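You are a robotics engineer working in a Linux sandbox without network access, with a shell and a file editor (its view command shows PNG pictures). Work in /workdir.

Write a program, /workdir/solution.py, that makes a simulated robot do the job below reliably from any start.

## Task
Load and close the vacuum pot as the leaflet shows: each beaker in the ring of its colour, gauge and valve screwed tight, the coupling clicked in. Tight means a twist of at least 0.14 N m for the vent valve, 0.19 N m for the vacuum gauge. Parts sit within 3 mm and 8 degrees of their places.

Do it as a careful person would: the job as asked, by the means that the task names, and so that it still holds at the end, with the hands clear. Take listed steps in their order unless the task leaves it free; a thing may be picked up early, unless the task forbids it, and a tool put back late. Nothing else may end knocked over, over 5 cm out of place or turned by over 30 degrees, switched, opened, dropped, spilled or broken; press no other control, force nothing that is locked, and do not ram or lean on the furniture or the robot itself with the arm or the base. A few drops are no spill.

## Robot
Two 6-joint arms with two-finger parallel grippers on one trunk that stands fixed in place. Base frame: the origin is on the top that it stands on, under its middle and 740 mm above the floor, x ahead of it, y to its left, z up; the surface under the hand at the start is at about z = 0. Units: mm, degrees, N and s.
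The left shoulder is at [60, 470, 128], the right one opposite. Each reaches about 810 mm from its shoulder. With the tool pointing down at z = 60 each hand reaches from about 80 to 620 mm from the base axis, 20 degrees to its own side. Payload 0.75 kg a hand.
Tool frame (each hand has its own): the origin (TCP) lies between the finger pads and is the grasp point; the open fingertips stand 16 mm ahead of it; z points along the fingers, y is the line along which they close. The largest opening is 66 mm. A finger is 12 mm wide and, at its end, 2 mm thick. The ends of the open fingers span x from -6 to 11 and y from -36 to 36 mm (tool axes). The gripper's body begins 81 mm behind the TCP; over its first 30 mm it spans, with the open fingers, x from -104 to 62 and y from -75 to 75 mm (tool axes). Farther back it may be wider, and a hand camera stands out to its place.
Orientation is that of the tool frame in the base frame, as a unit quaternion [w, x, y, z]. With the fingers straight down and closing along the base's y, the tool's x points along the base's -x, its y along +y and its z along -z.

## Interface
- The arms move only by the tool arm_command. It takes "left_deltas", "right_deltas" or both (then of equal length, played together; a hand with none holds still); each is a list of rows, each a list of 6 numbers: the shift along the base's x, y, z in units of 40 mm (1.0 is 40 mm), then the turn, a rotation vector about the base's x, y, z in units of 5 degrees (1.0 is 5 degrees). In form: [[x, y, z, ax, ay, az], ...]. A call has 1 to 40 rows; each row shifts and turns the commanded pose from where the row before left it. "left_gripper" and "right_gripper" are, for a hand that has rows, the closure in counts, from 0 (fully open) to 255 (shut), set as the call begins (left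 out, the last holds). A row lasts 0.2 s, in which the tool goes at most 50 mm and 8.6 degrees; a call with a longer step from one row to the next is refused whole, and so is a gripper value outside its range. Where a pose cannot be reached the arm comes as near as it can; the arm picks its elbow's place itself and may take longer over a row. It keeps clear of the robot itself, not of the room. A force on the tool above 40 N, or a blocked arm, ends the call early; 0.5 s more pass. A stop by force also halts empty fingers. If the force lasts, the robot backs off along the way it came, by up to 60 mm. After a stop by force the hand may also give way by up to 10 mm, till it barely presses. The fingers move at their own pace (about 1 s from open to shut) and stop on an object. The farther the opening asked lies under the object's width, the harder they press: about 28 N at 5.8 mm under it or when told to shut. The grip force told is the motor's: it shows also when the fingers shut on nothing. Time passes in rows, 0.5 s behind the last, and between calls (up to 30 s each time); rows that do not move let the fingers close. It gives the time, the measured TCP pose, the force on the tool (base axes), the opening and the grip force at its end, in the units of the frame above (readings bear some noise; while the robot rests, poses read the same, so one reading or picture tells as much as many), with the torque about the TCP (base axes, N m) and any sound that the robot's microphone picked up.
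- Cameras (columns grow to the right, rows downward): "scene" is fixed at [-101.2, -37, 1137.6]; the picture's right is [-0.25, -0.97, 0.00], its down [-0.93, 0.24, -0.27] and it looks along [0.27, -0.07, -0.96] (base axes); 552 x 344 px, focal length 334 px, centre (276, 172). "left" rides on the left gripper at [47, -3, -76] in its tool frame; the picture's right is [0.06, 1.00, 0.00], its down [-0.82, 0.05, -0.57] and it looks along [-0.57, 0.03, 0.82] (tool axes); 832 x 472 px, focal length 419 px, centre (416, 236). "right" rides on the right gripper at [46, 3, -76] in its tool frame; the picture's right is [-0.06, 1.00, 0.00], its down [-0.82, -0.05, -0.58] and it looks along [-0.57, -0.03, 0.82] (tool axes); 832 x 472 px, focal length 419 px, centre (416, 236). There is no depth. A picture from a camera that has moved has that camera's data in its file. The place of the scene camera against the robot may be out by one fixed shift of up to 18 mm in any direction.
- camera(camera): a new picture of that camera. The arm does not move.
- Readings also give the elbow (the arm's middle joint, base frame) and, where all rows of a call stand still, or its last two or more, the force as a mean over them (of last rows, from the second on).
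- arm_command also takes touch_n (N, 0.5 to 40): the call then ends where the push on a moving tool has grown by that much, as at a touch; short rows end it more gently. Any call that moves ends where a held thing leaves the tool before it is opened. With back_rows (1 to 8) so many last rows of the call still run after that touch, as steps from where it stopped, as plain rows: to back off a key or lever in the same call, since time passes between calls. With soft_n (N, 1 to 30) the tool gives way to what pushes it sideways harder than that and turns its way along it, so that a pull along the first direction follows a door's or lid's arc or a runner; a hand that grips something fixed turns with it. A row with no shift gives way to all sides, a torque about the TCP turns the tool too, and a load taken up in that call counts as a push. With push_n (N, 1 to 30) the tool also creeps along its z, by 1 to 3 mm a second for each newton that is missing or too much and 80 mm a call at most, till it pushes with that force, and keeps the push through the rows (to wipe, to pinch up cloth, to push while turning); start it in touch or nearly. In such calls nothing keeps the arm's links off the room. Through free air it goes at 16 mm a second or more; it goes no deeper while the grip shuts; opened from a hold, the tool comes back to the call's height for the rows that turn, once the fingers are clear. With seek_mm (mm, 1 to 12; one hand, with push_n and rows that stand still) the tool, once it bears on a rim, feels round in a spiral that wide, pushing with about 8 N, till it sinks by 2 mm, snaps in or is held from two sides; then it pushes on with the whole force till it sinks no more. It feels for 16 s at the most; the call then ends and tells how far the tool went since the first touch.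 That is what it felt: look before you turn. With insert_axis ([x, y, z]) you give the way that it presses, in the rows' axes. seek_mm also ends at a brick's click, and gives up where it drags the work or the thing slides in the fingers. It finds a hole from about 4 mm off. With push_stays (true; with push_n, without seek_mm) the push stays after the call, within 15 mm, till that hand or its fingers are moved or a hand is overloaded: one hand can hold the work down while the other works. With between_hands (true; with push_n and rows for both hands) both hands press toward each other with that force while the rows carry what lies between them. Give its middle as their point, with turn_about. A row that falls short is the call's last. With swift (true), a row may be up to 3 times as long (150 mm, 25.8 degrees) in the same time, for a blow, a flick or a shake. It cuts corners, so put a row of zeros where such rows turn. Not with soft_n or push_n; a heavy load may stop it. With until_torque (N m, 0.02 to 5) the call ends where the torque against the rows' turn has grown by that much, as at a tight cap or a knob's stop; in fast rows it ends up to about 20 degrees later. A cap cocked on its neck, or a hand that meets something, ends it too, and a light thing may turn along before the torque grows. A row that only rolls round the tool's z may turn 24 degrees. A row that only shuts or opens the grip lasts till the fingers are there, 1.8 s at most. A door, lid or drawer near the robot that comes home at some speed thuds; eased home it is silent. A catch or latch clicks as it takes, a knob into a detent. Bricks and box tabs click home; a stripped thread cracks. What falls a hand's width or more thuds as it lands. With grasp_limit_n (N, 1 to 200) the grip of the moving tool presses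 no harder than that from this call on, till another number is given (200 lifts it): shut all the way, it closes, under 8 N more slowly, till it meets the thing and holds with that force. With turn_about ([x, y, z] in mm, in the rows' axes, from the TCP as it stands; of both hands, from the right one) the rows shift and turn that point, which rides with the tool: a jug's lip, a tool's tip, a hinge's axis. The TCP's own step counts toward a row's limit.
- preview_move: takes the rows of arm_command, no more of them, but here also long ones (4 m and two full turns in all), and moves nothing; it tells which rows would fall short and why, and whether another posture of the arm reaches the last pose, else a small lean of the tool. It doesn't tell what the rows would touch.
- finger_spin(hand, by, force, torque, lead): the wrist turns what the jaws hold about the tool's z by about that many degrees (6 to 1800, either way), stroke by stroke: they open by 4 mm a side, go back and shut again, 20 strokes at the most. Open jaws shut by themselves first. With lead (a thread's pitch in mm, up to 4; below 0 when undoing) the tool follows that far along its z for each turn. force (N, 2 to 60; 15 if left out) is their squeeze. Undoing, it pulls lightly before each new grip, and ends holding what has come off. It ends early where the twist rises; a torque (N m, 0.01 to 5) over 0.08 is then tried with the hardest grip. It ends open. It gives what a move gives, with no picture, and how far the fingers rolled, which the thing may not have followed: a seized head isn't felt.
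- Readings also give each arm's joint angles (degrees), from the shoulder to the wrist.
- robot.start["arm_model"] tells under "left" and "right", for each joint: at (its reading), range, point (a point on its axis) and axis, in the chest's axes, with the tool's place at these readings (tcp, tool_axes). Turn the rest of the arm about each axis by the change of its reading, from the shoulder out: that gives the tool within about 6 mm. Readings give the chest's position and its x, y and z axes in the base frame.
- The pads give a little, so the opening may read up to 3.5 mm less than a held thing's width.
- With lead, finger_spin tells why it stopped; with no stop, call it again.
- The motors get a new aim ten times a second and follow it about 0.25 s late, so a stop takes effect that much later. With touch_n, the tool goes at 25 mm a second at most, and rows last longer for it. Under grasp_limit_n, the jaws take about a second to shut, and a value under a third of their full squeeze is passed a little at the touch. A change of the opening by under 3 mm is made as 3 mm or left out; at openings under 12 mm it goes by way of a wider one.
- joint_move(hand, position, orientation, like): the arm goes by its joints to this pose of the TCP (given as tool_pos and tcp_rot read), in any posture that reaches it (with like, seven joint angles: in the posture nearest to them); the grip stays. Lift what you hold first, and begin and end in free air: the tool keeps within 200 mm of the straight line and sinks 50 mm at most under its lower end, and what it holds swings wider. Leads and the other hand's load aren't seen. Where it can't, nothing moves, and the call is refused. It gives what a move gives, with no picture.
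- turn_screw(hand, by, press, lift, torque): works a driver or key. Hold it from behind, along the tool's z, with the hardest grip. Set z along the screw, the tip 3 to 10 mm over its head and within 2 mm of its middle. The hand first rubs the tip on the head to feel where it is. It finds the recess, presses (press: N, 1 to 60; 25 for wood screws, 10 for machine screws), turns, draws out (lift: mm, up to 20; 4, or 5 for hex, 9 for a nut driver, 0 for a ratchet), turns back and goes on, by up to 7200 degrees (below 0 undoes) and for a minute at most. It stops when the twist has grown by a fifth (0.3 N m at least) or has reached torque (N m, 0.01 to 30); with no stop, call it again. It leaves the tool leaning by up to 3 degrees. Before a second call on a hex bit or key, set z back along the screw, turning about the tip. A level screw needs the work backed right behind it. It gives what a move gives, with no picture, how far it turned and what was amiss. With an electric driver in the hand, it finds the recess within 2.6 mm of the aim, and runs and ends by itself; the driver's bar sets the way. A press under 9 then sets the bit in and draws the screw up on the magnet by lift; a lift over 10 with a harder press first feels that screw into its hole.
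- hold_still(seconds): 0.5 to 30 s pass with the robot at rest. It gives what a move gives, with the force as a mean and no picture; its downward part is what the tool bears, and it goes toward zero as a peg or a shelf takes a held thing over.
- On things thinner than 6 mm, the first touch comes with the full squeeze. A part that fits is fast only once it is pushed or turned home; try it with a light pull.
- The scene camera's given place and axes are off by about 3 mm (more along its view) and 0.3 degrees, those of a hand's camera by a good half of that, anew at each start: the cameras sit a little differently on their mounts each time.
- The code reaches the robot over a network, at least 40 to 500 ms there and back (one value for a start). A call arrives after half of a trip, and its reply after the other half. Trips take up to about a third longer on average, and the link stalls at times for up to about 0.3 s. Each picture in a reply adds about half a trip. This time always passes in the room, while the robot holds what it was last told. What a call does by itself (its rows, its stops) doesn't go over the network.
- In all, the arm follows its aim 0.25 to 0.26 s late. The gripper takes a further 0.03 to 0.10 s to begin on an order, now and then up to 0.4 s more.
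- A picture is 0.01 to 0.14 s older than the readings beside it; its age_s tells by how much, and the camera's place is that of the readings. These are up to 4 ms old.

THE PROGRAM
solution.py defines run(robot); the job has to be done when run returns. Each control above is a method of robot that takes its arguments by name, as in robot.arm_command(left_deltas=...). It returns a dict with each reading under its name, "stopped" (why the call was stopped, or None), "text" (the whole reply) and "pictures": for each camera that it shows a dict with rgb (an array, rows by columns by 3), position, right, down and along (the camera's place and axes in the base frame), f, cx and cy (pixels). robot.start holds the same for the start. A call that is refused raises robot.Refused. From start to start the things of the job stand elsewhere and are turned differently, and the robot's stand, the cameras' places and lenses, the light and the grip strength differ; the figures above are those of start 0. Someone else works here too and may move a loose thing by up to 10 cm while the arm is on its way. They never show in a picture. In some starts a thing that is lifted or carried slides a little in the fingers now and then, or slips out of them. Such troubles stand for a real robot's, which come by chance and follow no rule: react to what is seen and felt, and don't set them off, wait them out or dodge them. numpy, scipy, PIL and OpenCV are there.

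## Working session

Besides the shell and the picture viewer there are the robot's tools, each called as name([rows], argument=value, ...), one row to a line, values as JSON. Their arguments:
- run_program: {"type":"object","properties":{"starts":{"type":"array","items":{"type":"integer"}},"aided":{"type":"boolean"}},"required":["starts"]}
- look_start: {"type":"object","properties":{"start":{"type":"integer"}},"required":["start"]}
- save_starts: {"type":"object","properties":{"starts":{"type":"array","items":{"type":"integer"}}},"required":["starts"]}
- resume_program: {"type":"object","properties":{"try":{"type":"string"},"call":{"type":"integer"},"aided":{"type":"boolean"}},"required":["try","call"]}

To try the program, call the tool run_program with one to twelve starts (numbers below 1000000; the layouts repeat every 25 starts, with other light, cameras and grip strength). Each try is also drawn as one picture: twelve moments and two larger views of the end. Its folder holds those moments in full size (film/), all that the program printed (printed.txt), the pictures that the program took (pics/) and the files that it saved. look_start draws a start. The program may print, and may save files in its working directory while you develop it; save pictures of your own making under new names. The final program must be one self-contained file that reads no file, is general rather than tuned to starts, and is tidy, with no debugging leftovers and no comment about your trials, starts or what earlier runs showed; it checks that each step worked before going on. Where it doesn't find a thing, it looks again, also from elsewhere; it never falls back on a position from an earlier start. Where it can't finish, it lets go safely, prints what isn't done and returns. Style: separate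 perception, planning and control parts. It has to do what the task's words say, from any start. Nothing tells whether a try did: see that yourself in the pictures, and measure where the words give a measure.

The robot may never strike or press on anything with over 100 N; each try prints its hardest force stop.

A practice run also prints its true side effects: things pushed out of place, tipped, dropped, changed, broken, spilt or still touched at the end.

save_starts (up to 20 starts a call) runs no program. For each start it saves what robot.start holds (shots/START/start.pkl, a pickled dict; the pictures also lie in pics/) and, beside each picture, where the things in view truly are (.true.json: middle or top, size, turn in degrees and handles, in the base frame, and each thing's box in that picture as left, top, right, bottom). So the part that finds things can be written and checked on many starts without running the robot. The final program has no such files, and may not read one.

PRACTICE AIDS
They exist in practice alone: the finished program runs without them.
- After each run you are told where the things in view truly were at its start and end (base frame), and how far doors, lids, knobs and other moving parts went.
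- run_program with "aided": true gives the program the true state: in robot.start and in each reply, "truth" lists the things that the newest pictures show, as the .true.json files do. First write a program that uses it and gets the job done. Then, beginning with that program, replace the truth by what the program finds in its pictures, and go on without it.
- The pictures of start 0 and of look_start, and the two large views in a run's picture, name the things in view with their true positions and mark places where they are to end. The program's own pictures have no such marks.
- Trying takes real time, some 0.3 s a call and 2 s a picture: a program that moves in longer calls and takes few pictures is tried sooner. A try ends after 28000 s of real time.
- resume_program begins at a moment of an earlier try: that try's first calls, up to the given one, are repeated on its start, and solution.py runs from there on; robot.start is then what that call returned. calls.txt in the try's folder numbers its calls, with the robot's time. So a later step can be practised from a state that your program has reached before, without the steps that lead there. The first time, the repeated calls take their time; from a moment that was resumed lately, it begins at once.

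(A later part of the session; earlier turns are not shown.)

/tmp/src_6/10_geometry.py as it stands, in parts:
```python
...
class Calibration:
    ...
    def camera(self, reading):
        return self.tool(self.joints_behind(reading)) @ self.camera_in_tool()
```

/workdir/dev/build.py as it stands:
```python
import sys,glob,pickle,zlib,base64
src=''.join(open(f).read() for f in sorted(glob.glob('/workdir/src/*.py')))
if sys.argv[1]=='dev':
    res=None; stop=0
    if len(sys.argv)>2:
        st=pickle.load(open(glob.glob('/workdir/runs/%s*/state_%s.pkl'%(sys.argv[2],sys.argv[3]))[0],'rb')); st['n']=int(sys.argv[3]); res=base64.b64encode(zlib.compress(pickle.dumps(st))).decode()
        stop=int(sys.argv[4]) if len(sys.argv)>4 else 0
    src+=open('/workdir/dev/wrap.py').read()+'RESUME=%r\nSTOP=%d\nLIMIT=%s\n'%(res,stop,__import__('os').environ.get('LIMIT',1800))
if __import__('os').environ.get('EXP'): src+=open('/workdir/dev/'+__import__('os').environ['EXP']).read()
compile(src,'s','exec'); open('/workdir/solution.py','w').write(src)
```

run_program(starts=[201,202,203,204,205,206])

```text
start 201: the program ran to its end; ended at 1374 s after 1038 calls; force stops 0; side effects: none; picture: runs/064_start201/film.png
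truly, at the start (base frame, mm): vacuum pot middle [185.0, -24.0, 37.0], turned -87.0 degrees; beaker carrier middle [80.0, 187.0, 37.0], turned -90.0 degrees; red resin beaker middle [236.0, -311.0, 34.0], turned -90.0 degrees; red resin beaker middle [236.0, -239.0, 34.0], turned -90.0 degrees; grey resin beaker middle [164.0, -239.0, 34.0], turned -90.0 degrees; white resin beaker middle [164.0, -311.0, 34.0], turned -90.0 degrees; sealing ring middle [200.0, -275.0, 14.0], turned -90.0 degrees; acrylic lid middle [219.0, 305.0, 30.0], turned -90.0 degrees; vacuum gauge middle [35.0, -265.0, 36.0], turned -90.0 degrees; vent valve middle [35.0, -190.0, 36.0], turned -90.0 degrees; hose coupling middle [35.0, -340.0, 37.0], turned -90.0 degrees; beaker board middle [150.0, -275.0, 13.0], turned -90.0 degrees; vacuum pot leaflet middle [443.0, -22.0, 133.0], turned -88.0 degrees; vacuum lid board middle [158.0, 255.0, 4.0], turned -90.0 degrees
truly, at the end (base frame, mm): vacuum pot middle [185.0, -24.0, 37.0], turned -87.0 degrees; beaker carrier middle [185.0, -26.0, 37.0], turned -87.0 degrees; red resin beaker middle [156.0, -57.0, 38.0], turned -84.0 degrees; red resin beaker middle [213.0, 6.0, 38.0], turned -95.0 degrees; grey resin beaker middle [218.0, -53.0, 38.0], turned -19.0 degrees; white resin beaker middle [154.0, 4.0, 38.0], turned -9.0 degrees; sealing ring middle [186.0, -24.0, 75.0], turned -85.0 degrees; acrylic lid middle [184.0, -25.0, 90.0], turned -88.0 degrees; vacuum gauge middle [184.0, -25.0, 123.0], turned -14.0 degrees; vent valve middle [182.0, 34.0, 123.0], turned 144.0 degrees; hose coupling middle [187.0, -85.0, 124.0], turned -105.0 degrees; beaker board middle [150.0, -276.0, 13.0], turned -90.0 degrees; vacuum lid board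 middle [158.0, 255.0, 4.0], turned -90.0 degrees; vacuum pot leaflet middle [443.0, -22.0, 133.0], turned -88.0 degrees
The vacuum pot is loaded and closed.

start 202: the program ran to its end; ended at 1050 s after 1008 calls; force stops 0; side effects: none; picture: runs/064_start202/film.png
truly, at the start (base frame, mm): vacuum pot middle [183.0, -25.0, 37.0], turned -90.0 degrees; beaker carrier middle [68.0, 172.0, 37.0], turned -90.0 degrees; red resin beaker middle [233.0, -311.0, 34.0], turned -90.0 degrees; red resin beaker middle [234.0, -239.0, 34.0], turned -90.0 degrees; grey resin beaker middle [162.0, -239.0, 34.0], turned -90.0 degrees; white resin beaker middle [161.0, -311.0, 34.0], turned -90.0 degrees; sealing ring middle [198.0, -275.0, 14.0], turned -90.0 degrees; acrylic lid middle [205.0, 291.0, 30.0], turned -90.0 degrees; vacuum gauge middle [33.0, -264.0, 36.0], turned -90.0 degrees; vent valve middle [33.0, -189.0, 36.0], turned -90.0 degrees; hose coupling middle [32.0, -339.0, 37.0], turned -90.0 degrees; beaker board middle [148.0, -274.0, 13.0], turned -90.0 degrees; vacuum lid board middle [145.0, 240.0, 4.0], turned -90.0 degrees; vacuum pot leaflet middle [436.0, -41.0, 133.0], turned -92.0 degrees
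truly, at the end (base frame, mm): vacuum pot middle [183.0, -25.0, 37.0], turned -90.0 degrees; beaker carrier middle [184.0, -23.0, 37.0], turned -90.0 degrees; red resin beaker middle [214.0, 7.0, 38.0], turned -88.0 degrees; red resin beaker middle [153.0, -53.0, 38.0], turned -99.0 degrees; grey resin beaker middle [214.0, -52.0, 38.0], turned -24.0 degrees; white resin beaker middle [153.0, 8.0, 38.0], turned -13.0 degrees; sealing ring middle [183.0, -25.0, 75.0], turned -88.0 degrees; acrylic lid middle [183.0, -26.0, 90.0], turned -90.0 degrees; vacuum gauge middle [183.0, -26.0, 123.0], turned -3.0 degrees; vent valve middle [184.0, 34.0, 123.0], turned 1.0 degrees; hose coupling middle [183.0, -86.0, 124.0], turned -102.0 degrees; beaker board middle [148.0, -276.0, 13.0], turned -90.0 degrees; vacuum lid board middle [145.0, 240.0, 4.0], turned -90.0 degrees; vacuum pot leaflet middle [436.0, -41.0, 133.0], turned -92.0 degrees
Setback: the right arm fell short.
The vacuum pot is loaded and closed.

start 203: the program ran to its end; ended at 1466 s after 1182 calls; force stops 0; side effects: none; picture: runs/064_start203/film.png
truly, at the start (base frame, mm): vacuum pot middle [219.0, -10.0, 37.0], turned -88.0 degrees; beaker carrier middle [67.0, 190.0, 37.0], turned -90.0 degrees; red resin beaker middle [236.0, -311.0, 34.0], turned -90.0 degrees; red resin beaker middle [236.0, -239.0, 34.0], turned -90.0 degrees; grey resin beaker middle [164.0, -239.0, 34.0], turned -90.0 degrees; white resin beaker middle [164.0, -311.0, 34.0], turned -90.0 degrees; sealing ring middle [200.0, -275.0, 14.0], turned -90.0 degrees; acrylic lid middle [206.0, 308.0, 30.0], turned -90.0 degrees; vacuum gauge middle [35.0, -265.0, 36.0], turned -90.0 degrees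; vent valve middle [35.0, -190.0, 36.0], turned -90.0 degrees; hose coupling middle [35.0, -340.0, 37.0], turned -90.0 degrees; beaker board middle [150.0, -275.0, 13.0], turned -90.0 degrees; vacuum lid board middle [145.0, 258.0, 4.0], turned -90.0 degrees
truly, at the end (base frame, mm): vacuum pot middle [219.0, -10.0, 37.0], turned -88.0 degrees; beaker carrier middle [218.0, -9.0, 37.0], turned -88.0 degrees; red resin beaker middle [188.0, -39.0, 38.0], turned -84.0 degrees; red resin beaker middle [249.0, 23.0, 38.0], turned -89.0 degrees; grey resin beaker middle [250.0, -37.0, 38.0], turned -5.0 degrees; white resin beaker middle [188.0, 21.0, 38.0], turned -9.0 degrees; sealing ring middle [219.0, -10.0, 75.0], turned -83.0 degrees; acrylic lid middle [219.0, -11.0, 90.0], turned -90.0 degrees; vacuum gauge middle [219.0, -11.0, 123.0], turned -16.0 degrees; vent valve middle [219.0, 49.0, 123.0], turned -11.0 degrees; hose coupling middle [219.0, -71.0, 124.0], turned -106.0 degrees; beaker board middle [150.0, -276.0, 13.0], turned -90.0 degrees; vacuum lid board middle [145.0, 258.0, 4.0], turned -90.0 degrees; vacuum pot leaflet middle [436.0, 14.0, 133.0], turned -90.0 degrees
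Setback: the grey beaker is not where it was.
Setback: the right arm was stopped in row 9 (right hand): the held thing left the tool; the commanded pose is now the measured one.
The vacuum pot is loaded and closed.

start 204: the program ran to its end; ended at 1095 s after 1014 calls; force stops 0; side effects: none; picture: runs/064_start204/film.png
truly, at the start (base frame, mm): vacuum pot middle [180.0, -20.0, 37.0], turned -90.0 degrees; beaker carrier middle [62.0, 187.0, 37.0], turned -91.0 degrees; red resin beaker middle [240.0, -299.0, 34.0], turned -89.0 degrees; red resin beaker middle [239.0, -227.0, 34.0], turned -89.0 degrees; grey resin beaker middle [167.0, -229.0, 34.0], turned -89.0 degrees; white resin beaker middle [168.0, -301.0, 34.0], turned -89.0 degrees; sealing ring middle [203.0, -264.0, 14.0], turned -89.0 degrees; acrylic lid middle [202.0, 302.0, 30.0], turned -91.0 degrees; vacuum gauge middle [38.0, -256.0, 36.0], turned -89.0 degrees; vent valve middle [37.0, -181.0, 36.0], turned -89.0 degrees; beaker board middle [153.0, -265.0, 13.0], turned -89.0 degrees; vacuum lid board middle [141.0, 253.0, 4.0], turned -91.0 degrees
truly, at the end (base frame, mm): vacuum pot middle [180.0, -20.0, 37.0], turned -90.0 degrees; beaker carrier middle [180.0, -19.0, 37.0], turned -90.0 degrees; red resin beaker middle [212.0, 12.0, 38.0], turned -86.0 degrees; red resin beaker middle [149.0, -49.0, 38.0], turned -97.0 degrees; grey resin beaker middle [211.0, -48.0, 38.0], turned -20.0 degrees; white resin beaker middle [151.0, 12.0, 38.0], turned -11.0 degrees; sealing ring middle [180.0, -20.0, 75.0], turned -84.0 degrees; acrylic lid middle [180.0, -21.0, 90.0], turned -90.0 degrees; vacuum gauge middle [180.0, -21.0, 123.0], turned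 -8.0 degrees; vent valve middle [179.0, 39.0, 123.0], turned -9.0 degrees; hose coupling middle [180.0, -81.0, 124.0], turned -96.0 degrees; beaker board middle [153.0, -265.0, 13.0], turned -89.0 degrees; vacuum lid board middle [141.0, 253.0, 4.0], turned -91.0 degrees; vacuum pot leaflet middle [444.0, -50.0, 133.0], turned -89.0 degrees
The vacuum pot is loaded and closed.

start 205: the program ran to its end; ended at 1292 s after 1032 calls; force stops 0; side effects: none; picture: runs/064_start205/film.png
truly, at the start (base frame, mm): vacuum pot middle [211.0, -21.0, 37.0], turned -90.0 degrees; beaker carrier middle [65.0, 177.0, 37.0], turned -87.0 degrees; red resin beaker middle [248.0, -302.0, 34.0], turned -90.0 degrees; red resin beaker middle [247.0, -230.0, 34.0], turned -90.0 degrees; grey resin beaker middle [175.0, -231.0, 34.0], turned -90.0 degrees; white resin beaker middle [176.0, -303.0, 34.0], turned -90.0 degrees; sealing ring middle [211.0, -267.0, 14.0], turned -90.0 degrees; acrylic lid middle [197.0, 302.0, 30.0], turned -87.0 degrees; vacuum gauge middle [46.0, -258.0, 36.0], turned -90.0 degrees; vent valve middle [46.0, -183.0, 36.0], turned -90.0 degrees; hose coupling middle [47.0, -333.0, 37.0], turned -90.0 degrees; beaker board middle [161.0, -267.0, 13.0], turned -90.0 degrees; vacuum pot leaflet middle [437.0, -44.0, 133.0], turned -90.0 degrees; vacuum lid board middle [139.0, 249.0, 4.0], turned -87.0 degrees
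truly, at the end (base frame, mm): vacuum pot middle [211.0, -22.0, 37.0], turned -90.0 degrees; beaker carrier middle [210.0, -20.0, 37.0], turned -90.0 degrees; red resin beaker middle [179.0, -51.0, 38.0], turned -85.0 degrees; red resin beaker middle [240.0, 9.0, 38.0], turned -97.0 degrees; grey resin beaker middle [241.0, -50.0, 38.0], turned -20.0 degrees; white resin beaker middle [179.0, 11.0, 38.0], turned -10.0 degrees; sealing ring middle [211.0, -22.0, 75.0], turned -86.0 degrees; acrylic lid middle [211.0, -23.0, 90.0], turned -90.0 degrees; vacuum gauge middle [211.0, -23.0, 123.0], turned 1.0 degrees; vent valve middle [211.0, 37.0, 123.0], turned -11.0 degrees; hose coupling middle [211.0, -83.0, 124.0], turned -101.0 degrees; beaker board middle [161.0, -268.0, 13.0], turned -89.0 degrees; vacuum lid board middle [139.0, 249.0, 4.0], turned -87.0 degrees; vacuum pot leaflet middle [437.0, -44.0, 133.0], turned -90.0 degrees
The vacuum pot is loaded and closed.

start 206: the program ran to its end; ended at 1125 s after 1012 calls; force stops 0; side effects: none; picture: runs/064_start206/film.png
truly, at the start (base frame, mm): vacuum pot middle [184.0, -25.0, 37.0], turned -92.0 degrees; beaker carrier middle [74.0, 184.0, 37.0], turned -92.0 degrees; red resin beaker middle [236.0, -311.0, 34.0], turned -90.0 degrees; red resin beaker middle [236.0, -239.0, 34.0], turned -90.0 degrees; grey resin beaker middle [164.0, -239.0, 34.0], turned -90.0 degrees; white resin beaker middle [164.0, -311.0, 34.0], turned -90.0 degrees; sealing ring middle [200.0, -275.0, 14.0], turned -90.0 degrees; acrylic lid middle [217.0, 296.0, 30.0], turned -92.0 degrees; vacuum gauge middle [35.0, -265.0, 36.0], turned -90.0 degrees; vent valve middle [35.0, -190.0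, 36.0], turned -90.0 degrees; vacuum lid board middle [155.0, 248.0, 4.0], turned -92.0 degrees; beaker board middle [150.0, -275.0, 13.0], turned -90.0 degrees
truly, at the end (base frame, mm): vacuum pot middle [184.0, -25.0, 37.0], turned -92.0 degrees; beaker carrier middle [185.0, -25.0, 37.0], turned -92.0 degrees; red resin beaker middle [216.0, 5.0, 38.0], turned -88.0 degrees; red resin beaker middle [154.0, -54.0, 38.0], turned -96.0 degrees; grey resin beaker middle [215.0, -56.0, 38.0], turned -23.0 degrees; white resin beaker middle [156.0, 7.0, 38.0], turned -13.0 degrees; sealing ring middle [183.0, -25.0, 75.0], turned -83.0 degrees; acrylic lid middle [184.0, -26.0, 90.0], turned -92.0 degrees; vacuum gauge middle [184.0, -26.0, 123.0], turned -17.0 degrees; vent valve middle [186.0, 34.0, 123.0], turned 1.0 degrees; hose coupling middle [182.0, -86.0, 124.0], turned -103.0 degrees; beaker board middle [151.0, -276.0, 13.0], turned -90.0 degrees; vacuum lid board middle [155.0, 249.0, 4.0], turned -92.0 degrees; vacuum pot leaflet middle [439.0, -14.0, 133.0], turned -89.0 degrees
Setback: the sealing ring is not where it was.
The vacuum pot is loaded and closed.
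```

```bash
cd /workdir; ls runs/064_start201; head -5 runs/064_start201/calls.txt | cut -c1-300; wc runs/064_start201/calls.txt; grep -n -i "left the tool" runs/064_start203/calls.txt | cut -c1-300
```

```text
calls.txt
film
film.png
pics
printed.txt
solution.py
1 0.9 s joint_move
2 1.9 s joint_move
3 8.0 s arm_command
4 9.0 s arm_command
5 9.3 s camera
 1038  4152 24333 runs/064_start201/calls.txt
```

View /workdir/runs/064_start203/film.png

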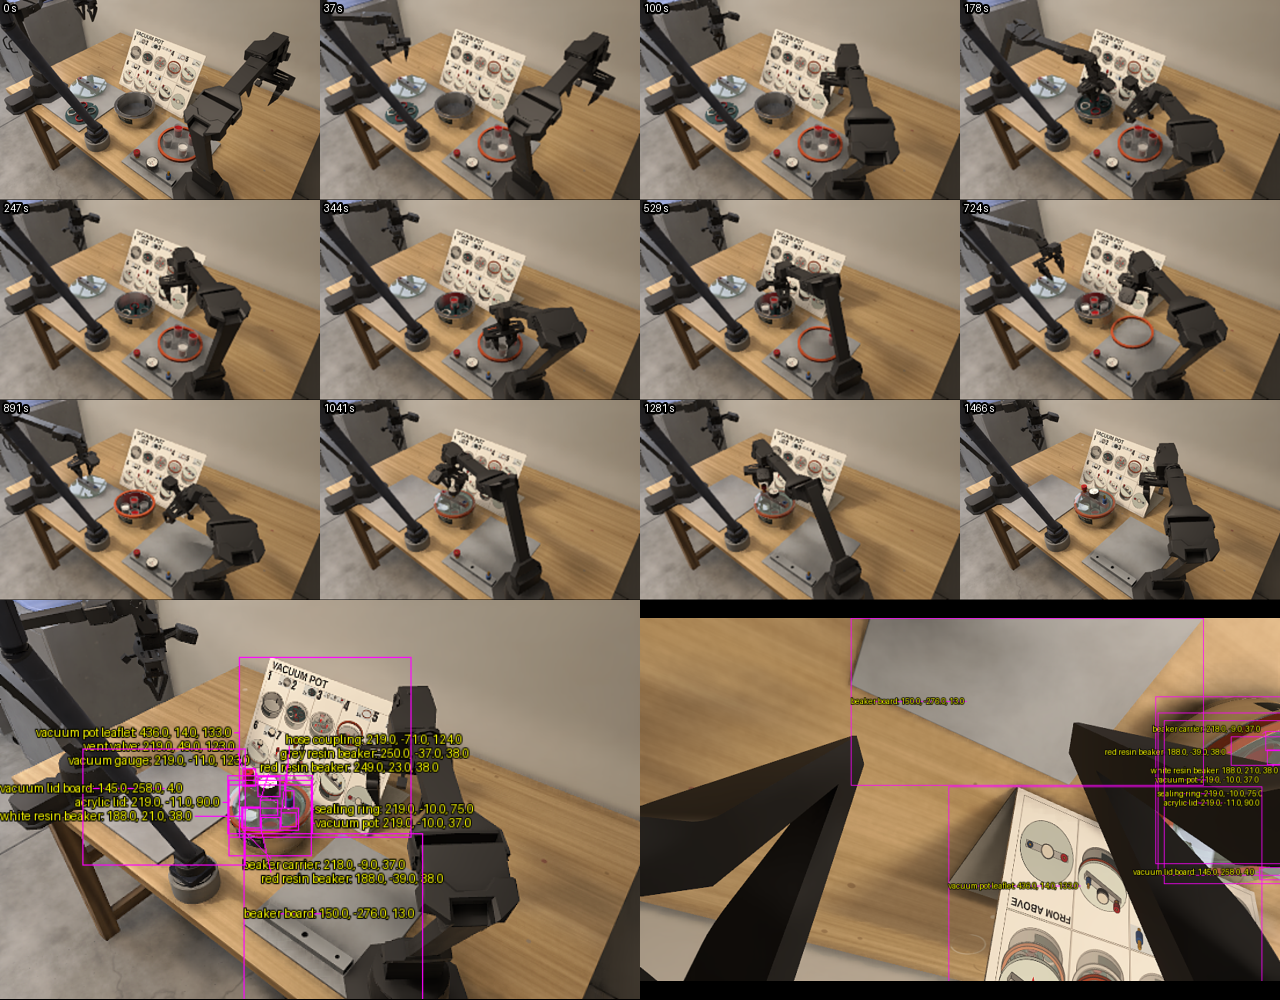

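```bash
cd /workdir; for s in 201 202 204; do echo == $s; awk '{c=substr($4,1,1); if(c=="a"){n++} else {printf "%s%s ", (n?n:""), (c=="c"?"C@"$1:c); n=0}} END{print n}' runs/064_start$s/calls.txt | tr ' ' '\n' | tail -48 | tr '\n' ' '; echo; done; ls runs/064_start201/pics | tail -60 | grep png | tr '\n' ' '
```

```text
== 201
C@599 2j 5C@608 1p 2C@613 2C@616 5C@622 2C@625 5C@631 19C@651 2C@654 22C@677 4C@682 3C@686 12C@699 9C@709 7C@717 31C@749 j 5C@756 1p 2C@761 3C@765 7C@773 2C@776 2C@779 28C@808 4C@813 3C@817 16C@834 16C@851 16C@868 50C@919 40C@960 j 5C@967 1p 2C@972 3C@976 6C@983 2C@986 17C@1004 7C@1012 4C@1017 12C@1030 2C@1033 2C@1036 2 
== 202
21C@676 4C@681 2C@684 17C@702 2C@705 20C@726 4C@731 3C@735 7C@743 8C@752 8C@761 26C@788 j 5C@795 1p 2C@800 2C@803 6C@810 2C@813 8C@822 21C@844 4C@849 3C@853 9C@863 6C@870 8C@879 34C@914 j 5C@921 1p p 1j 2j 3C@933 1p p p 2C@940 2C@943 7C@951 2C@954 18C@973 7C@981 4C@986 13C@1000 2C@1003 2C@1006 2 
== 204
C@603 2j 5C@612 1p 2C@617 2C@620 6C@627 2C@630 5C@636 30C@667 26C@694 4C@699 3C@703 11C@715 7C@723 13C@737 30C@768 j 5C@775 1p 2C@780 2C@783 6C@790 2C@793 2C@796 29C@826 2C@829 23C@853 4C@858 3C@862 16C@879 7C@887 11C@899 32C@932 j 5C@939 1p 2C@944 5C@950 7C@958 2C@961 19C@981 7C@989 4C@994 11C@1006 2C@1009 2C@1012 2 
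647_left.png 648_right.png 657_right.png 662_right.png 665_right.png 671_right.png 675_right.png 681_right.png 701_right.png 704_right.png 728_right.png 733_right.png 737_right.png 751_right.png 761_right.png 769_right.png 802_right.png 809_right.png 814_right.png 818_right.png 827_right.png 830_right.png 833_right.png 862_right.png 867_right.png 872_right.png 889_right.png 906_right.png 924_right.png 976_right.png 
```

```bash
cd /workdir; sed -n '915,962p' runs/064_start201/calls.txt | awk '{printf "%s:%s(%s) ", $1,$2,substr($4,1,1)}'; cp solution.py /tmp/final_1.py; cat > solution.py <<'E'
import numpy as np
from scipy.spatial.transform import Rotation
def run(robot):
    r=robot.start
    def show(tag,r): print(tag,'tw',r['right_ft_torque'],'w',r['right_gripper_width'],'j6',r['right_joint angles'][-1],r.get('stopped'))
    def truth():
        t=robot.camera(camera='right').get('truth') or []
        print([(x['name'],x['centre'],x['yaw']) for x in t if x['name'] in('vent valve','acrylic lid')])
    show('start',r); truth()
    w,x,y,z=r['right_tcp_rot']; ax=Rotation.from_quat([x,y,z,w]).as_matrix()[:,2]
    for k in range(10):
        r=robot.arm_command(right_deltas=[[0,0,0,*(ax*2/5).tolist()]]); show(k,r)
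        if k in(4,9): truth()
E
```

```text
915:1218.1(a) 916:1219.7(a) 917:1223.5(a) 918:1224.5(a) 919:1224.8(c) 920:1226.6(a) 921:1227.8(a) 922:1229.0(a) 923:1230.4(a) 924:1231.7(a) 925:1232.7(a) 926:1233.7(a) 927:1234.7(a) 928:1235.8(a) 929:1236.8(a) 930:1237.8(a) 931:1238.8(a) 932:1240.0(a) 933:1241.1(a) 934:1242.1(a) 935:1243.1(a) 936:1244.2(a) 937:1245.3(a) 938:1246.3(a) 939:1247.4(a) 940:1248.4(a) 941:1249.4(a) 942:1250.7(a) 943:1251.7(a) 944:1252.7(a) 945:1253.7(a) 946:1254.7(a) 947:1255.8(a) 948:1256.8(a) 949:1257.8(a) 950:1258.9(a) 951:1259.9(a) 952:1260.9(a) 953:1261.9(a) 954:1263.0(a) 955:1264.0(a) 956:1265.1(a) 957:1266.6(a) 958:1268.7(a) 959:1269.7(a) 960:1270.0(c) 961:1271.5(j) 962:1272.6(a) 
```

resume_program(try="064_start201", call=951, aided=true)

```text
start 201: the program ran to its end; ended at 1272 s after 13 calls; force stops 0; side effects: vp valve is still touched; picture: runs/065_start201/film.png
truly, at the start (base frame, mm): vacuum pot middle [185.0, -24.0, 37.0], turned -87.0 degrees; beaker carrier middle [80.0, 187.0, 37.0], turned -90.0 degrees; red resin beaker middle [236.0, -311.0, 34.0], turned -90.0 degrees; red resin beaker middle [236.0, -239.0, 34.0], turned -90.0 degrees; grey resin beaker middle [164.0, -239.0, 34.0], turned -90.0 degrees; white resin beaker middle [164.0, -311.0, 34.0], turned -90.0 degrees; sealing ring middle [200.0, -275.0, 14.0], turned -90.0 degrees; acrylic lid middle [219.0, 305.0, 30.0], turned -90.0 degrees; vacuum gauge middle [35.0, -265.0, 36.0], turned -90.0 degrees; vent valve middle [35.0, -190.0, 36.0], turned -90.0 degrees; hose coupling middle [35.0, -340.0, 37.0], turned -90.0 degrees; beaker board middle [150.0, -275.0, 13.0], turned -90.0 degrees; vacuum pot leaflet middle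 [443.0, -22.0, 133.0], turned -88.0 degrees; vacuum lid board middle [158.0, 255.0, 4.0], turned -90.0 degrees
truly, at the end (base frame, mm): vacuum pot middle [185.0, -24.0, 37.0], turned -87.0 degrees; beaker carrier middle [185.0, -26.0, 37.0], turned -87.0 degrees; red resin beaker middle [156.0, -57.0, 38.0], turned -84.0 degrees; red resin beaker middle [213.0, 6.0, 38.0], turned -95.0 degrees; white resin beaker middle [154.0, 4.0, 38.0], turned -9.0 degrees; sealing ring middle [186.0, -24.0, 75.0], turned -85.0 degrees; acrylic lid middle [185.0, -26.0, 90.0], turned -88.0 degrees; vacuum gauge middle [185.0, -26.0, 123.0], turned -14.0 degrees; vent valve middle [183.0, 34.0, 123.0], turned 134.0 degrees; hose coupling middle [36.0, -341.0, 37.0], turned -90.0 degrees; vacuum lid board middle [158.0, 255.0, 4.0], turned -90.0 degrees; vacuum pot leaflet middle [443.0, -22.0, 133.0], turned -88.0 degrees; beaker board middle [150.0, -276.0, 13.0], turned -90.0 degrees
start tw [0.33, -0.12, 0.15] w 24.8 j6 -52.7 None
[('acrylic lid', [185.0, -25.0, 90.0], -88.0), ('vent valve', [182.0, 34.0, 123.0], 153.0)]
0 tw [-0.13, 0.18, 0.16] w 24.8 j6 -50.6 None
1 tw [0.3, -0.19, 0.21] w 24.8 j6 -49.0 None
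2 tw [0.09, 0.11, 0.25] w 24.8 j6 -46.7 None
3 tw [0.03, 0.2, 0.23] w 24.8 j6 -44.9 None
4 tw [0.11, 0.2, 0.25] w 24.8 j6 -42.8 None
[('acrylic lid', [184.0, -25.0, 90.0], -88.0), ('vent valve', [182.0, 34.0, 123.0], 143.0)]
5 tw [0.03, 0.19, 0.28] w 24.8 j6 -40.8 None
6 tw [0.06, 0.29, 0.32] w 24.8 j6 -39.3 None
7 tw [0.36, 0.16, 0.33] w 24.8 j6 -37.1 None
8 tw [0.14, 0.23, 0.28] w 24.8 j6 -35.0 None
9 tw [0.18, 0.18, 0.32] w 24.8 j6 -33.3 None
[('acrylic lid', [185.0, -26.0, 90.0], -88.0), ('vent valve', [183.0, 34.0, 123.0], 134.0)]
```

```bash
cd /workdir; python dev/build.py final; cmp solution.py /tmp/final_1.py && cmp solution.py runs/064_start201/solution.py && echo same
```

```text
same
```

run_program(starts=[207,208,209,210,211,212,213])

```text
start 207: the program ran to its end; ended at 1362 s after 1033 calls; force stops 0; side effects: none; picture: runs/066_start207/film.png
truly, at the start (base frame, mm): vacuum pot middle [218.0, -19.0, 37.0], turned -83.0 degrees; beaker carrier middle [72.0, 187.0, 37.0], turned -90.0 degrees; red resin beaker middle [236.0, -311.0, 34.0], turned -90.0 degrees; red resin beaker middle [236.0, -239.0, 34.0], turned -90.0 degrees; grey resin beaker middle [164.0, -239.0, 34.0], turned -90.0 degrees; white resin beaker middle [164.0, -311.0, 34.0], turned -90.0 degrees; sealing ring middle [200.0, -275.0, 14.0], turned -90.0 degrees; acrylic lid middle [210.0, 305.0, 30.0], turned -90.0 degrees; vacuum gauge middle [35.0, -265.0, 36.0], turned -90.0 degrees; vent valve middle [35.0, -190.0, 36.0], turned -90.0 degrees; hose coupling middle [35.0, -340.0, 37.0], turned -90.0 degrees; vacuum lid board middle [150.0, 255.0, 4.0], turned -90.0 degrees; beaker board middle [150.0, -275.0, 13.0], turned -90.0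 degrees
truly, at the end (base frame, mm): vacuum pot middle [218.0, -19.0, 37.0], turned -83.0 degrees; beaker carrier middle [219.0, -20.0, 37.0], turned -83.0 degrees; red resin beaker middle [192.0, -54.0, 38.0], turned -81.0 degrees; red resin beaker middle [245.0, 15.0, 38.0], turned -151.0 degrees; grey resin beaker middle [253.0, -45.0, 38.0], turned -15.0 degrees; white resin beaker middle [186.0, 8.0, 38.0], turned -7.0 degrees; sealing ring middle [219.0, -19.0, 75.0], turned -85.0 degrees; acrylic lid middle [217.0, -20.0, 90.0], turned -83.0 degrees; vacuum gauge middle [217.0, -20.0, 123.0], turned 4.0 degrees; vent valve middle [210.0, 39.0, 123.0], turned 8.0 degrees; hose coupling middle [225.0, -80.0, 124.0], turned -109.0 degrees; beaker board middle [150.0, -276.0, 13.0], turned -90.0 degrees; vacuum lid board middle [150.0, 255.0, 4.0], turned -90.0 degrees; vacuum pot leaflet middle [445.0, -34.0, 133.0], turned -89.0 degrees
Setback: the red beaker is not where it was.
The vacuum pot is loaded and closed.

start 208: the program ran to its end; ended at 1461 s after 1055 calls; force stops 0; side effects: none; picture: runs/066_start208/film.png
truly, at the start (base frame, mm): vacuum pot middle [208.0, -9.0, 37.0], turned -88.0 degrees; beaker carrier middle [72.0, 187.0, 37.0], turned -90.0 degrees; red resin beaker middle [240.0, -299.0, 34.0], turned -89.0 degrees; red resin beaker middle [239.0, -227.0, 34.0], turned -89.0 degrees; grey resin beaker middle [167.0, -228.0, 34.0], turned -89.0 degrees; white resin beaker middle [168.0, -300.0, 34.0], turned -89.0 degrees; sealing ring middle [203.0, -263.0, 14.0], turned -89.0 degrees; acrylic lid middle [210.0, 305.0, 30.0], turned -90.0 degrees; vacuum gauge middle [38.0, -256.0, 36.0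], turned -89.0 degrees; vent valve middle [37.0, -181.0, 36.0], turned -89.0 degrees; hose coupling middle [39.0, -331.0, 37.0], turned -89.0 degrees; vacuum pot leaflet middle [441.0, -20.0, 133.0], turned -89.0 degrees; beaker board middle [153.0, -264.0, 13.0], turned -89.0 degrees; vacuum lid board middle [150.0, 255.0, 4.0], turned -90.0 degrees
truly, at the end (base frame, mm): vacuum pot middle [208.0, -9.0, 37.0], turned -88.0 degrees; beaker carrier middle [208.0, -7.0, 37.0], turned -89.0 degrees; red resin beaker middle [237.0, 24.0, 38.0], turned -87.0 degrees; red resin beaker middle [178.0, -38.0, 38.0], turned -98.0 degrees; grey resin beaker middle [240.0, -37.0, 38.0], turned -21.0 degrees; white resin beaker middle [178.0, 23.0, 38.0], turned -12.0 degrees; sealing ring middle [207.0, -9.0, 75.0], turned -84.0 degrees; acrylic lid middle [207.0, -10.0, 90.0], turned -88.0 degrees; vacuum gauge middle [207.0, -10.0, 123.0], turned 4.0 degrees; vent valve middle [206.0, 50.0, 123.0], turned -11.0 degrees; hose coupling middle [209.0, -70.0, 124.0], turned -104.0 degrees; beaker board middle [153.0, -267.0, 13.0], turned -88.0 degrees; vacuum lid board middle [150.0, 255.0, 4.0], turned -90.0 degrees; vacuum pot leaflet middle [441.0, -20.0, 133.0], turned -89.0 degrees
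The vacuum pot is loaded and closed.

start 209: the program ran to its end; ended at 1369 s after 1114 calls; force stops 0; side effects: none; picture: runs/066_start209/film.png
truly, at the start (base frame, mm): vacuum pot middle [180.0, -20.0, 37.0], turned -90.0 degrees; beaker carrier middle [72.0, 187.0, 37.0], turned -90.0 degrees; red resin beaker middle [246.0, -312.0, 34.0], turned -90.0 degrees; red resin beaker middle [245.0, -240.0, 34.0], turned -90.0 degrees; grey resin beaker middle [173.0, -240.0, 34.0], turned -90.0 degrees; white resin beaker middle [174.0, -312.0, 34.0], turned -90.0 degrees; sealing ring middle [209.0, -276.0, 14.0], turned -90.0 degrees; acrylic lid middle [210.0, 305.0, 30.0], turned -90.0 degrees; vacuum gauge middle [44.0, -267.0, 36.0], turned -90.0 degrees; vent valve middle [44.0, -192.0, 36.0], turned -90.0 degrees; beaker board middle [159.0, -276.0, 13.0], turned -90.0 degrees; vacuum lid board middle [150.0, 255.0, 4.0], turned -90.0 degrees; vacuum pot leaflet middle [443.0, -3.0, 133.0], turned -88.0 degrees
truly, at the end (base frame, mm): vacuum pot middle [180.0, -20.0, 37.0], turned -90.0 degrees; beaker carrier middle [181.0, -21.0, 37.0], turned -90.0 degrees; red resin beaker middle [150.0, -50.0, 38.0], turned -85.0 degrees; red resin beaker middle [212.0, 10.0, 38.0], turned -95.0 degrees; grey resin beaker middle [212.0, -50.0, 38.0], turned -5.0 degrees; white resin beaker middle [152.0, 10.0, 38.0], turned -8.0 degrees; sealing ring middle [180.0, -21.0, 75.0], turned -85.0 degrees; acrylic lid middle [179.0, -21.0, 90.0], turned -90.0 degrees; vacuum gauge middle [179.0, -21.0, 123.0], turned -19.0 degrees; vent valve middle [180.0, 39.0, 123.0], turned -8.0 degrees; hose coupling middle [180.0, -81.0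, 124.0], turned -115.0 degrees; beaker board middle [159.0, -276.0, 13.0], turned -90.0 degrees; vacuum lid board middle [150.0, 255.0, 4.0], turned -90.0 degrees; vacuum pot leaflet middle [443.0, -3.0, 133.0], turned -88.0 degrees
Setback: the grey beaker is not where it was.
The vacuum pot is loaded and closed.

start 210: the program ran to its end; ended at 1211 s after 1155 calls; force stops 0; side effects: none; picture: runs/066_start210/film.png
truly, at the start (base frame, mm): vacuum pot middle [208.0, -25.0, 37.0], turned -87.0 degrees; beaker carrier middle [65.0, 174.0, 37.0], turned -91.0 degrees; red resin beaker middle [236.0, -311.0, 34.0], turned -90.0 degrees; red resin beaker middle [236.0, -239.0, 34.0], turned -90.0 degrees; grey resin beaker middle [164.0, -239.0, 34.0], turned -90.0 degrees; white resin beaker middle [164.0, -311.0, 34.0], turned -90.0 degrees; sealing ring middle [200.0, -275.0, 14.0], turned -90.0 degrees; acrylic lid middle [205.0, 290.0, 30.0], turned -91.0 degrees; vacuum gauge middle [35.0, -265.0, 36.0], turned -90.0 degrees; vent valve middle [35.0, -190.0, 36.0], turned -90.0 degrees; hose coupling middle [35.0, -340.0, 37.0], turned -90.0 degrees; beaker board middle [150.0, -275.0, 13.0], turned -90.0 degrees; vacuum lid board middle [144.0, 241.0, 4.0], turned -91.0 degrees; vacuum pot leaflet middle [435.0, 32.0, 133.0], turned -90.0 degrees
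truly, at the end (base frame, mm): vacuum pot middle [208.0, -25.0, 37.0], turned -87.0 degrees; beaker carrier middle [208.0, -25.0, 37.0], turned -86.0 degrees; red resin beaker middle [179.0, -56.0, 38.0], turned -82.0 degrees; red resin beaker middle [236.0, 8.0, 38.0], turned -94.0 degrees; grey resin beaker middle [241.0, -53.0, 38.0], turned -7.0 degrees; white resin beaker middle [176.0, 4.0, 38.0], turned -7.0 degrees; sealing ring middle [209.0, -26.0, 75.0], turned -86.0 degrees; acrylic lid middle [208.0, -27.0, 90.0], turned -87.0 degrees; vacuum gauge middle [208.0, -27.0, 123.0], turned -11.0 degrees; vent valve middle [205.0, 33.0, 123.0], turned 9.0 degrees; hose coupling middle [211.0, -86.0, 124.0], turned -103.0 degrees; beaker board middle [149.0, -277.0, 13.0], turned -90.0 degrees; vacuum lid board middle [144.0, 241.0, 4.0], turned -91.0 degrees; vacuum pot leaflet middle [435.0, 32.0, 133.0], turned -90.0 degrees
Setback: the grey beaker is not where it was.
Setback: the right arm fell short.
The vacuum pot is loaded and closed.

start 211: the program ran to its end; ended at 1263 s after 1038 calls; force stops 0; side effects: none; picture: runs/066_start211/film.png
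truly, at the start (base frame, mm): vacuum pot middle [199.0, -25.0, 37.0], turned -92.0 degrees; beaker carrier middle [71.0, 186.0, 37.0], turned -94.0 degrees; red resin beaker middle [247.0, -305.0, 34.0], turned -90.0 degrees; red resin beaker middle [247.0, -233.0, 34.0], turned -90.0 degrees; grey resin beaker middle [175.0, -233.0, 34.0], turned -90.0 degrees; white resin beaker middle [175.0, -305.0, 34.0], turned -90.0 degrees; sealing ring middle [211.0, -269.0, 14.0], turned -90.0 degrees; acrylic lid middle [216.0, 294.0, 30.0], turned -94.0 degrees; vacuum gauge middle [46.0, -260.0, 36.0], turned -90.0 degrees; vent valve middle [46.0, -185.0, 36.0], turned -90.0 degrees; hose coupling middle [46.0, -335.0, 37.0], turned -90.0 degrees; vacuum lid board middle [153.0, 249.0, 4.0], turned -94.0 degrees
truly, at the end (base frame, mm): vacuum pot middle [199.0, -25.0, 37.0], turned -92.0 degrees; beaker carrier middle [200.0, -25.0, 37.0], turned -91.0 degrees; red resin beaker middle [231.0, 5.0, 38.0], turned -87.0 degrees; red resin beaker middle [169.0, -53.0, 38.0], turned -98.0 degrees; grey resin beaker middle [230.0, -55.0, 38.0], turned -21.0 degrees; white resin beaker middle [170.0, 6.0, 38.0], turned -19.0 degrees; sealing ring middle [198.0, -25.0, 75.0], turned -88.0 degrees; acrylic lid middle [198.0, -26.0, 90.0], turned -91.0 degrees; vacuum gauge middle [198.0, -26.0, 123.0], turned -12.0 degrees; vent valve middle [198.0, 34.0, 123.0], turned 8.0 degrees; hose coupling middle [197.0, -85.0, 124.0], turned -94.0 degrees; beaker board middle [161.0, -270.0, 13.0], turned -90.0 degrees; vacuum lid board middle [153.0, 249.0, 4.0], turned -94.0 degrees; vacuum pot leaflet middle [440.0, -18.0, 133.0], turned -89.0 degrees
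The vacuum pot is loaded and closed.

start 212: the program ran to its end; ended at 1278 s after 1047 calls; force stops 0; side effects: none; picture: runs/066_start212/film.png
truly, at the start (base frame, mm): vacuum pot middle [180.0, -20.0, 37.0], turned -90.0 degrees; beaker carrier middle [72.0, 187.0, 37.0], turned -90.0 degrees; red resin beaker middle [236.0, -311.0, 34.0], turned -90.0 degrees; red resin beaker middle [236.0, -239.0, 34.0], turned -90.0 degrees; grey resin beaker middle [164.0, -239.0, 34.0], turned -90.0 degrees; white resin beaker middle [164.0, -311.0, 34.0], turned -90.0 degrees; sealing ring middle [200.0, -275.0, 14.0], turned -90.0 degrees; acrylic lid middle [210.0, 305.0, 30.0], turned -90.0 degrees; vacuum gauge middle [35.0, -265.0, 36.0], turned -90.0 degrees; vent valve middle [35.0, -190.0, 36.0], turned -90.0 degrees; hose coupling middle [35.0, -340.0, 37.0], turned -90.0 degrees; beaker board middle [150.0, -275.0, 13.0], turned -90.0 degrees; vacuum pot leaflet middle [430.0, -40.0, 133.0], turned -89.0 degrees; vacuum lid board middle [150.0, 255.0, 4.0], turned -90.0 degrees
truly, at the end (base frame, mm): vacuum pot middle [180.0, -20.0, 37.0], turned -90.0 degrees; beaker carrier middle [180.0, -20.0, 37.0], turned -90.0 degrees; red resin beaker middle [149.0, -50.0, 38.0], turned -85.0 degrees; red resin beaker middle [210.0, 12.0, 38.0], turned -103.0 degrees; grey resin beaker middle [211.0, -49.0, 38.0], turned -23.0 degrees; white resin beaker middle [149.0, 11.0, 38.0], turned -14.0 degrees; sealing ring middle [181.0, -21.0, 75.0], turned -85.0 degrees; acrylic lid middle [180.0, -21.0, 90.0], turned -91.0 degrees; vacuum gauge middle [180.0, -21.0, 123.0], turned -15.0 degrees; vent valve middle [181.0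, 39.0, 123.0], turned -4.0 degrees; hose coupling middle [179.0, -81.0, 124.0], turned -101.0 degrees; beaker board middle [150.0, -275.0, 13.0], turned -90.0 degrees; vacuum lid board middle [150.0, 255.0, 4.0], turned -90.0 degrees; vacuum pot leaflet middle [430.0, -40.0, 133.0], turned -89.0 degrees
Setback: the red beaker is not where it was.
The vacuum pot is loaded and closed.

start 213: the program ran to its end; ended at 1491 s after 980 calls; force stops 0; side effects: none; picture: runs/066_start213/film.png
truly, at the start (base frame, mm): vacuum pot middle [202.0, -32.0, 37.0], turned -88.0 degrees; beaker carrier middle [70.0, 166.0, 37.0], turned -88.0 degrees; red resin beaker middle [236.0, -311.0, 34.0], turned -90.0 degrees; red resin beaker middle [236.0, -239.0, 34.0], turned -90.0 degrees; grey resin beaker middle [164.0, -239.0, 34.0], turned -90.0 degrees; white resin beaker middle [164.0, -311.0, 34.0], turned -90.0 degrees; sealing ring middle [200.0, -275.0, 14.0], turned -90.0 degrees; acrylic lid middle [203.0, 289.0, 30.0], turned -88.0 degrees; vacuum gauge middle [35.0, -265.0, 36.0], turned -90.0 degrees; vent valve middle [35.0, -190.0, 36.0], turned -90.0 degrees; hose coupling middle [35.0, -340.0, 37.0], turned -90.0 degrees; beaker board middle [150.0, -275.0, 13.0], turned -90.0 degrees; vacuum lid board middle [145.0, 237.0, 4.0], turned -88.0 degrees
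truly, at the end (base frame, mm): vacuum pot middle [202.0, -32.0, 37.0], turned -88.0 degrees; beaker carrier middle [203.0, -32.0, 37.0], turned -87.0 degrees; red resin beaker middle [174.0, -64.0, 38.0], turned -83.0 degrees; red resin beaker middle [232.0, 0.0, 38.0], turned -95.0 degrees; grey resin beaker middle [235.0, -62.0, 38.0], turned -18.0 degrees; white resin beaker middle [172.0, -3.0, 38.0], turned -9.0 degrees; sealing ring middle [203.0, -33.0, 75.0], turned -86.0 degrees; acrylic lid middle [202.0, -34.0, 90.0], turned -89.0 degrees; vacuum gauge middle [202.0, -34.0, 123.0], turned -15.0 degrees; vent valve middle [201.0, 26.0, 123.0], turned 6.0 degrees; hose coupling middle [203.0, -94.0, 124.0], turned -105.0 degrees; beaker board middle [150.0, -275.0, 13.0], turned -90.0 degrees; vacuum lid board middle [145.0, 237.0, 4.0], turned -88.0 degrees; vacuum pot leaflet middle [439.0, -7.0, 133.0], turned -87.0 degrees
The vacuum pot is loaded and closed.
```

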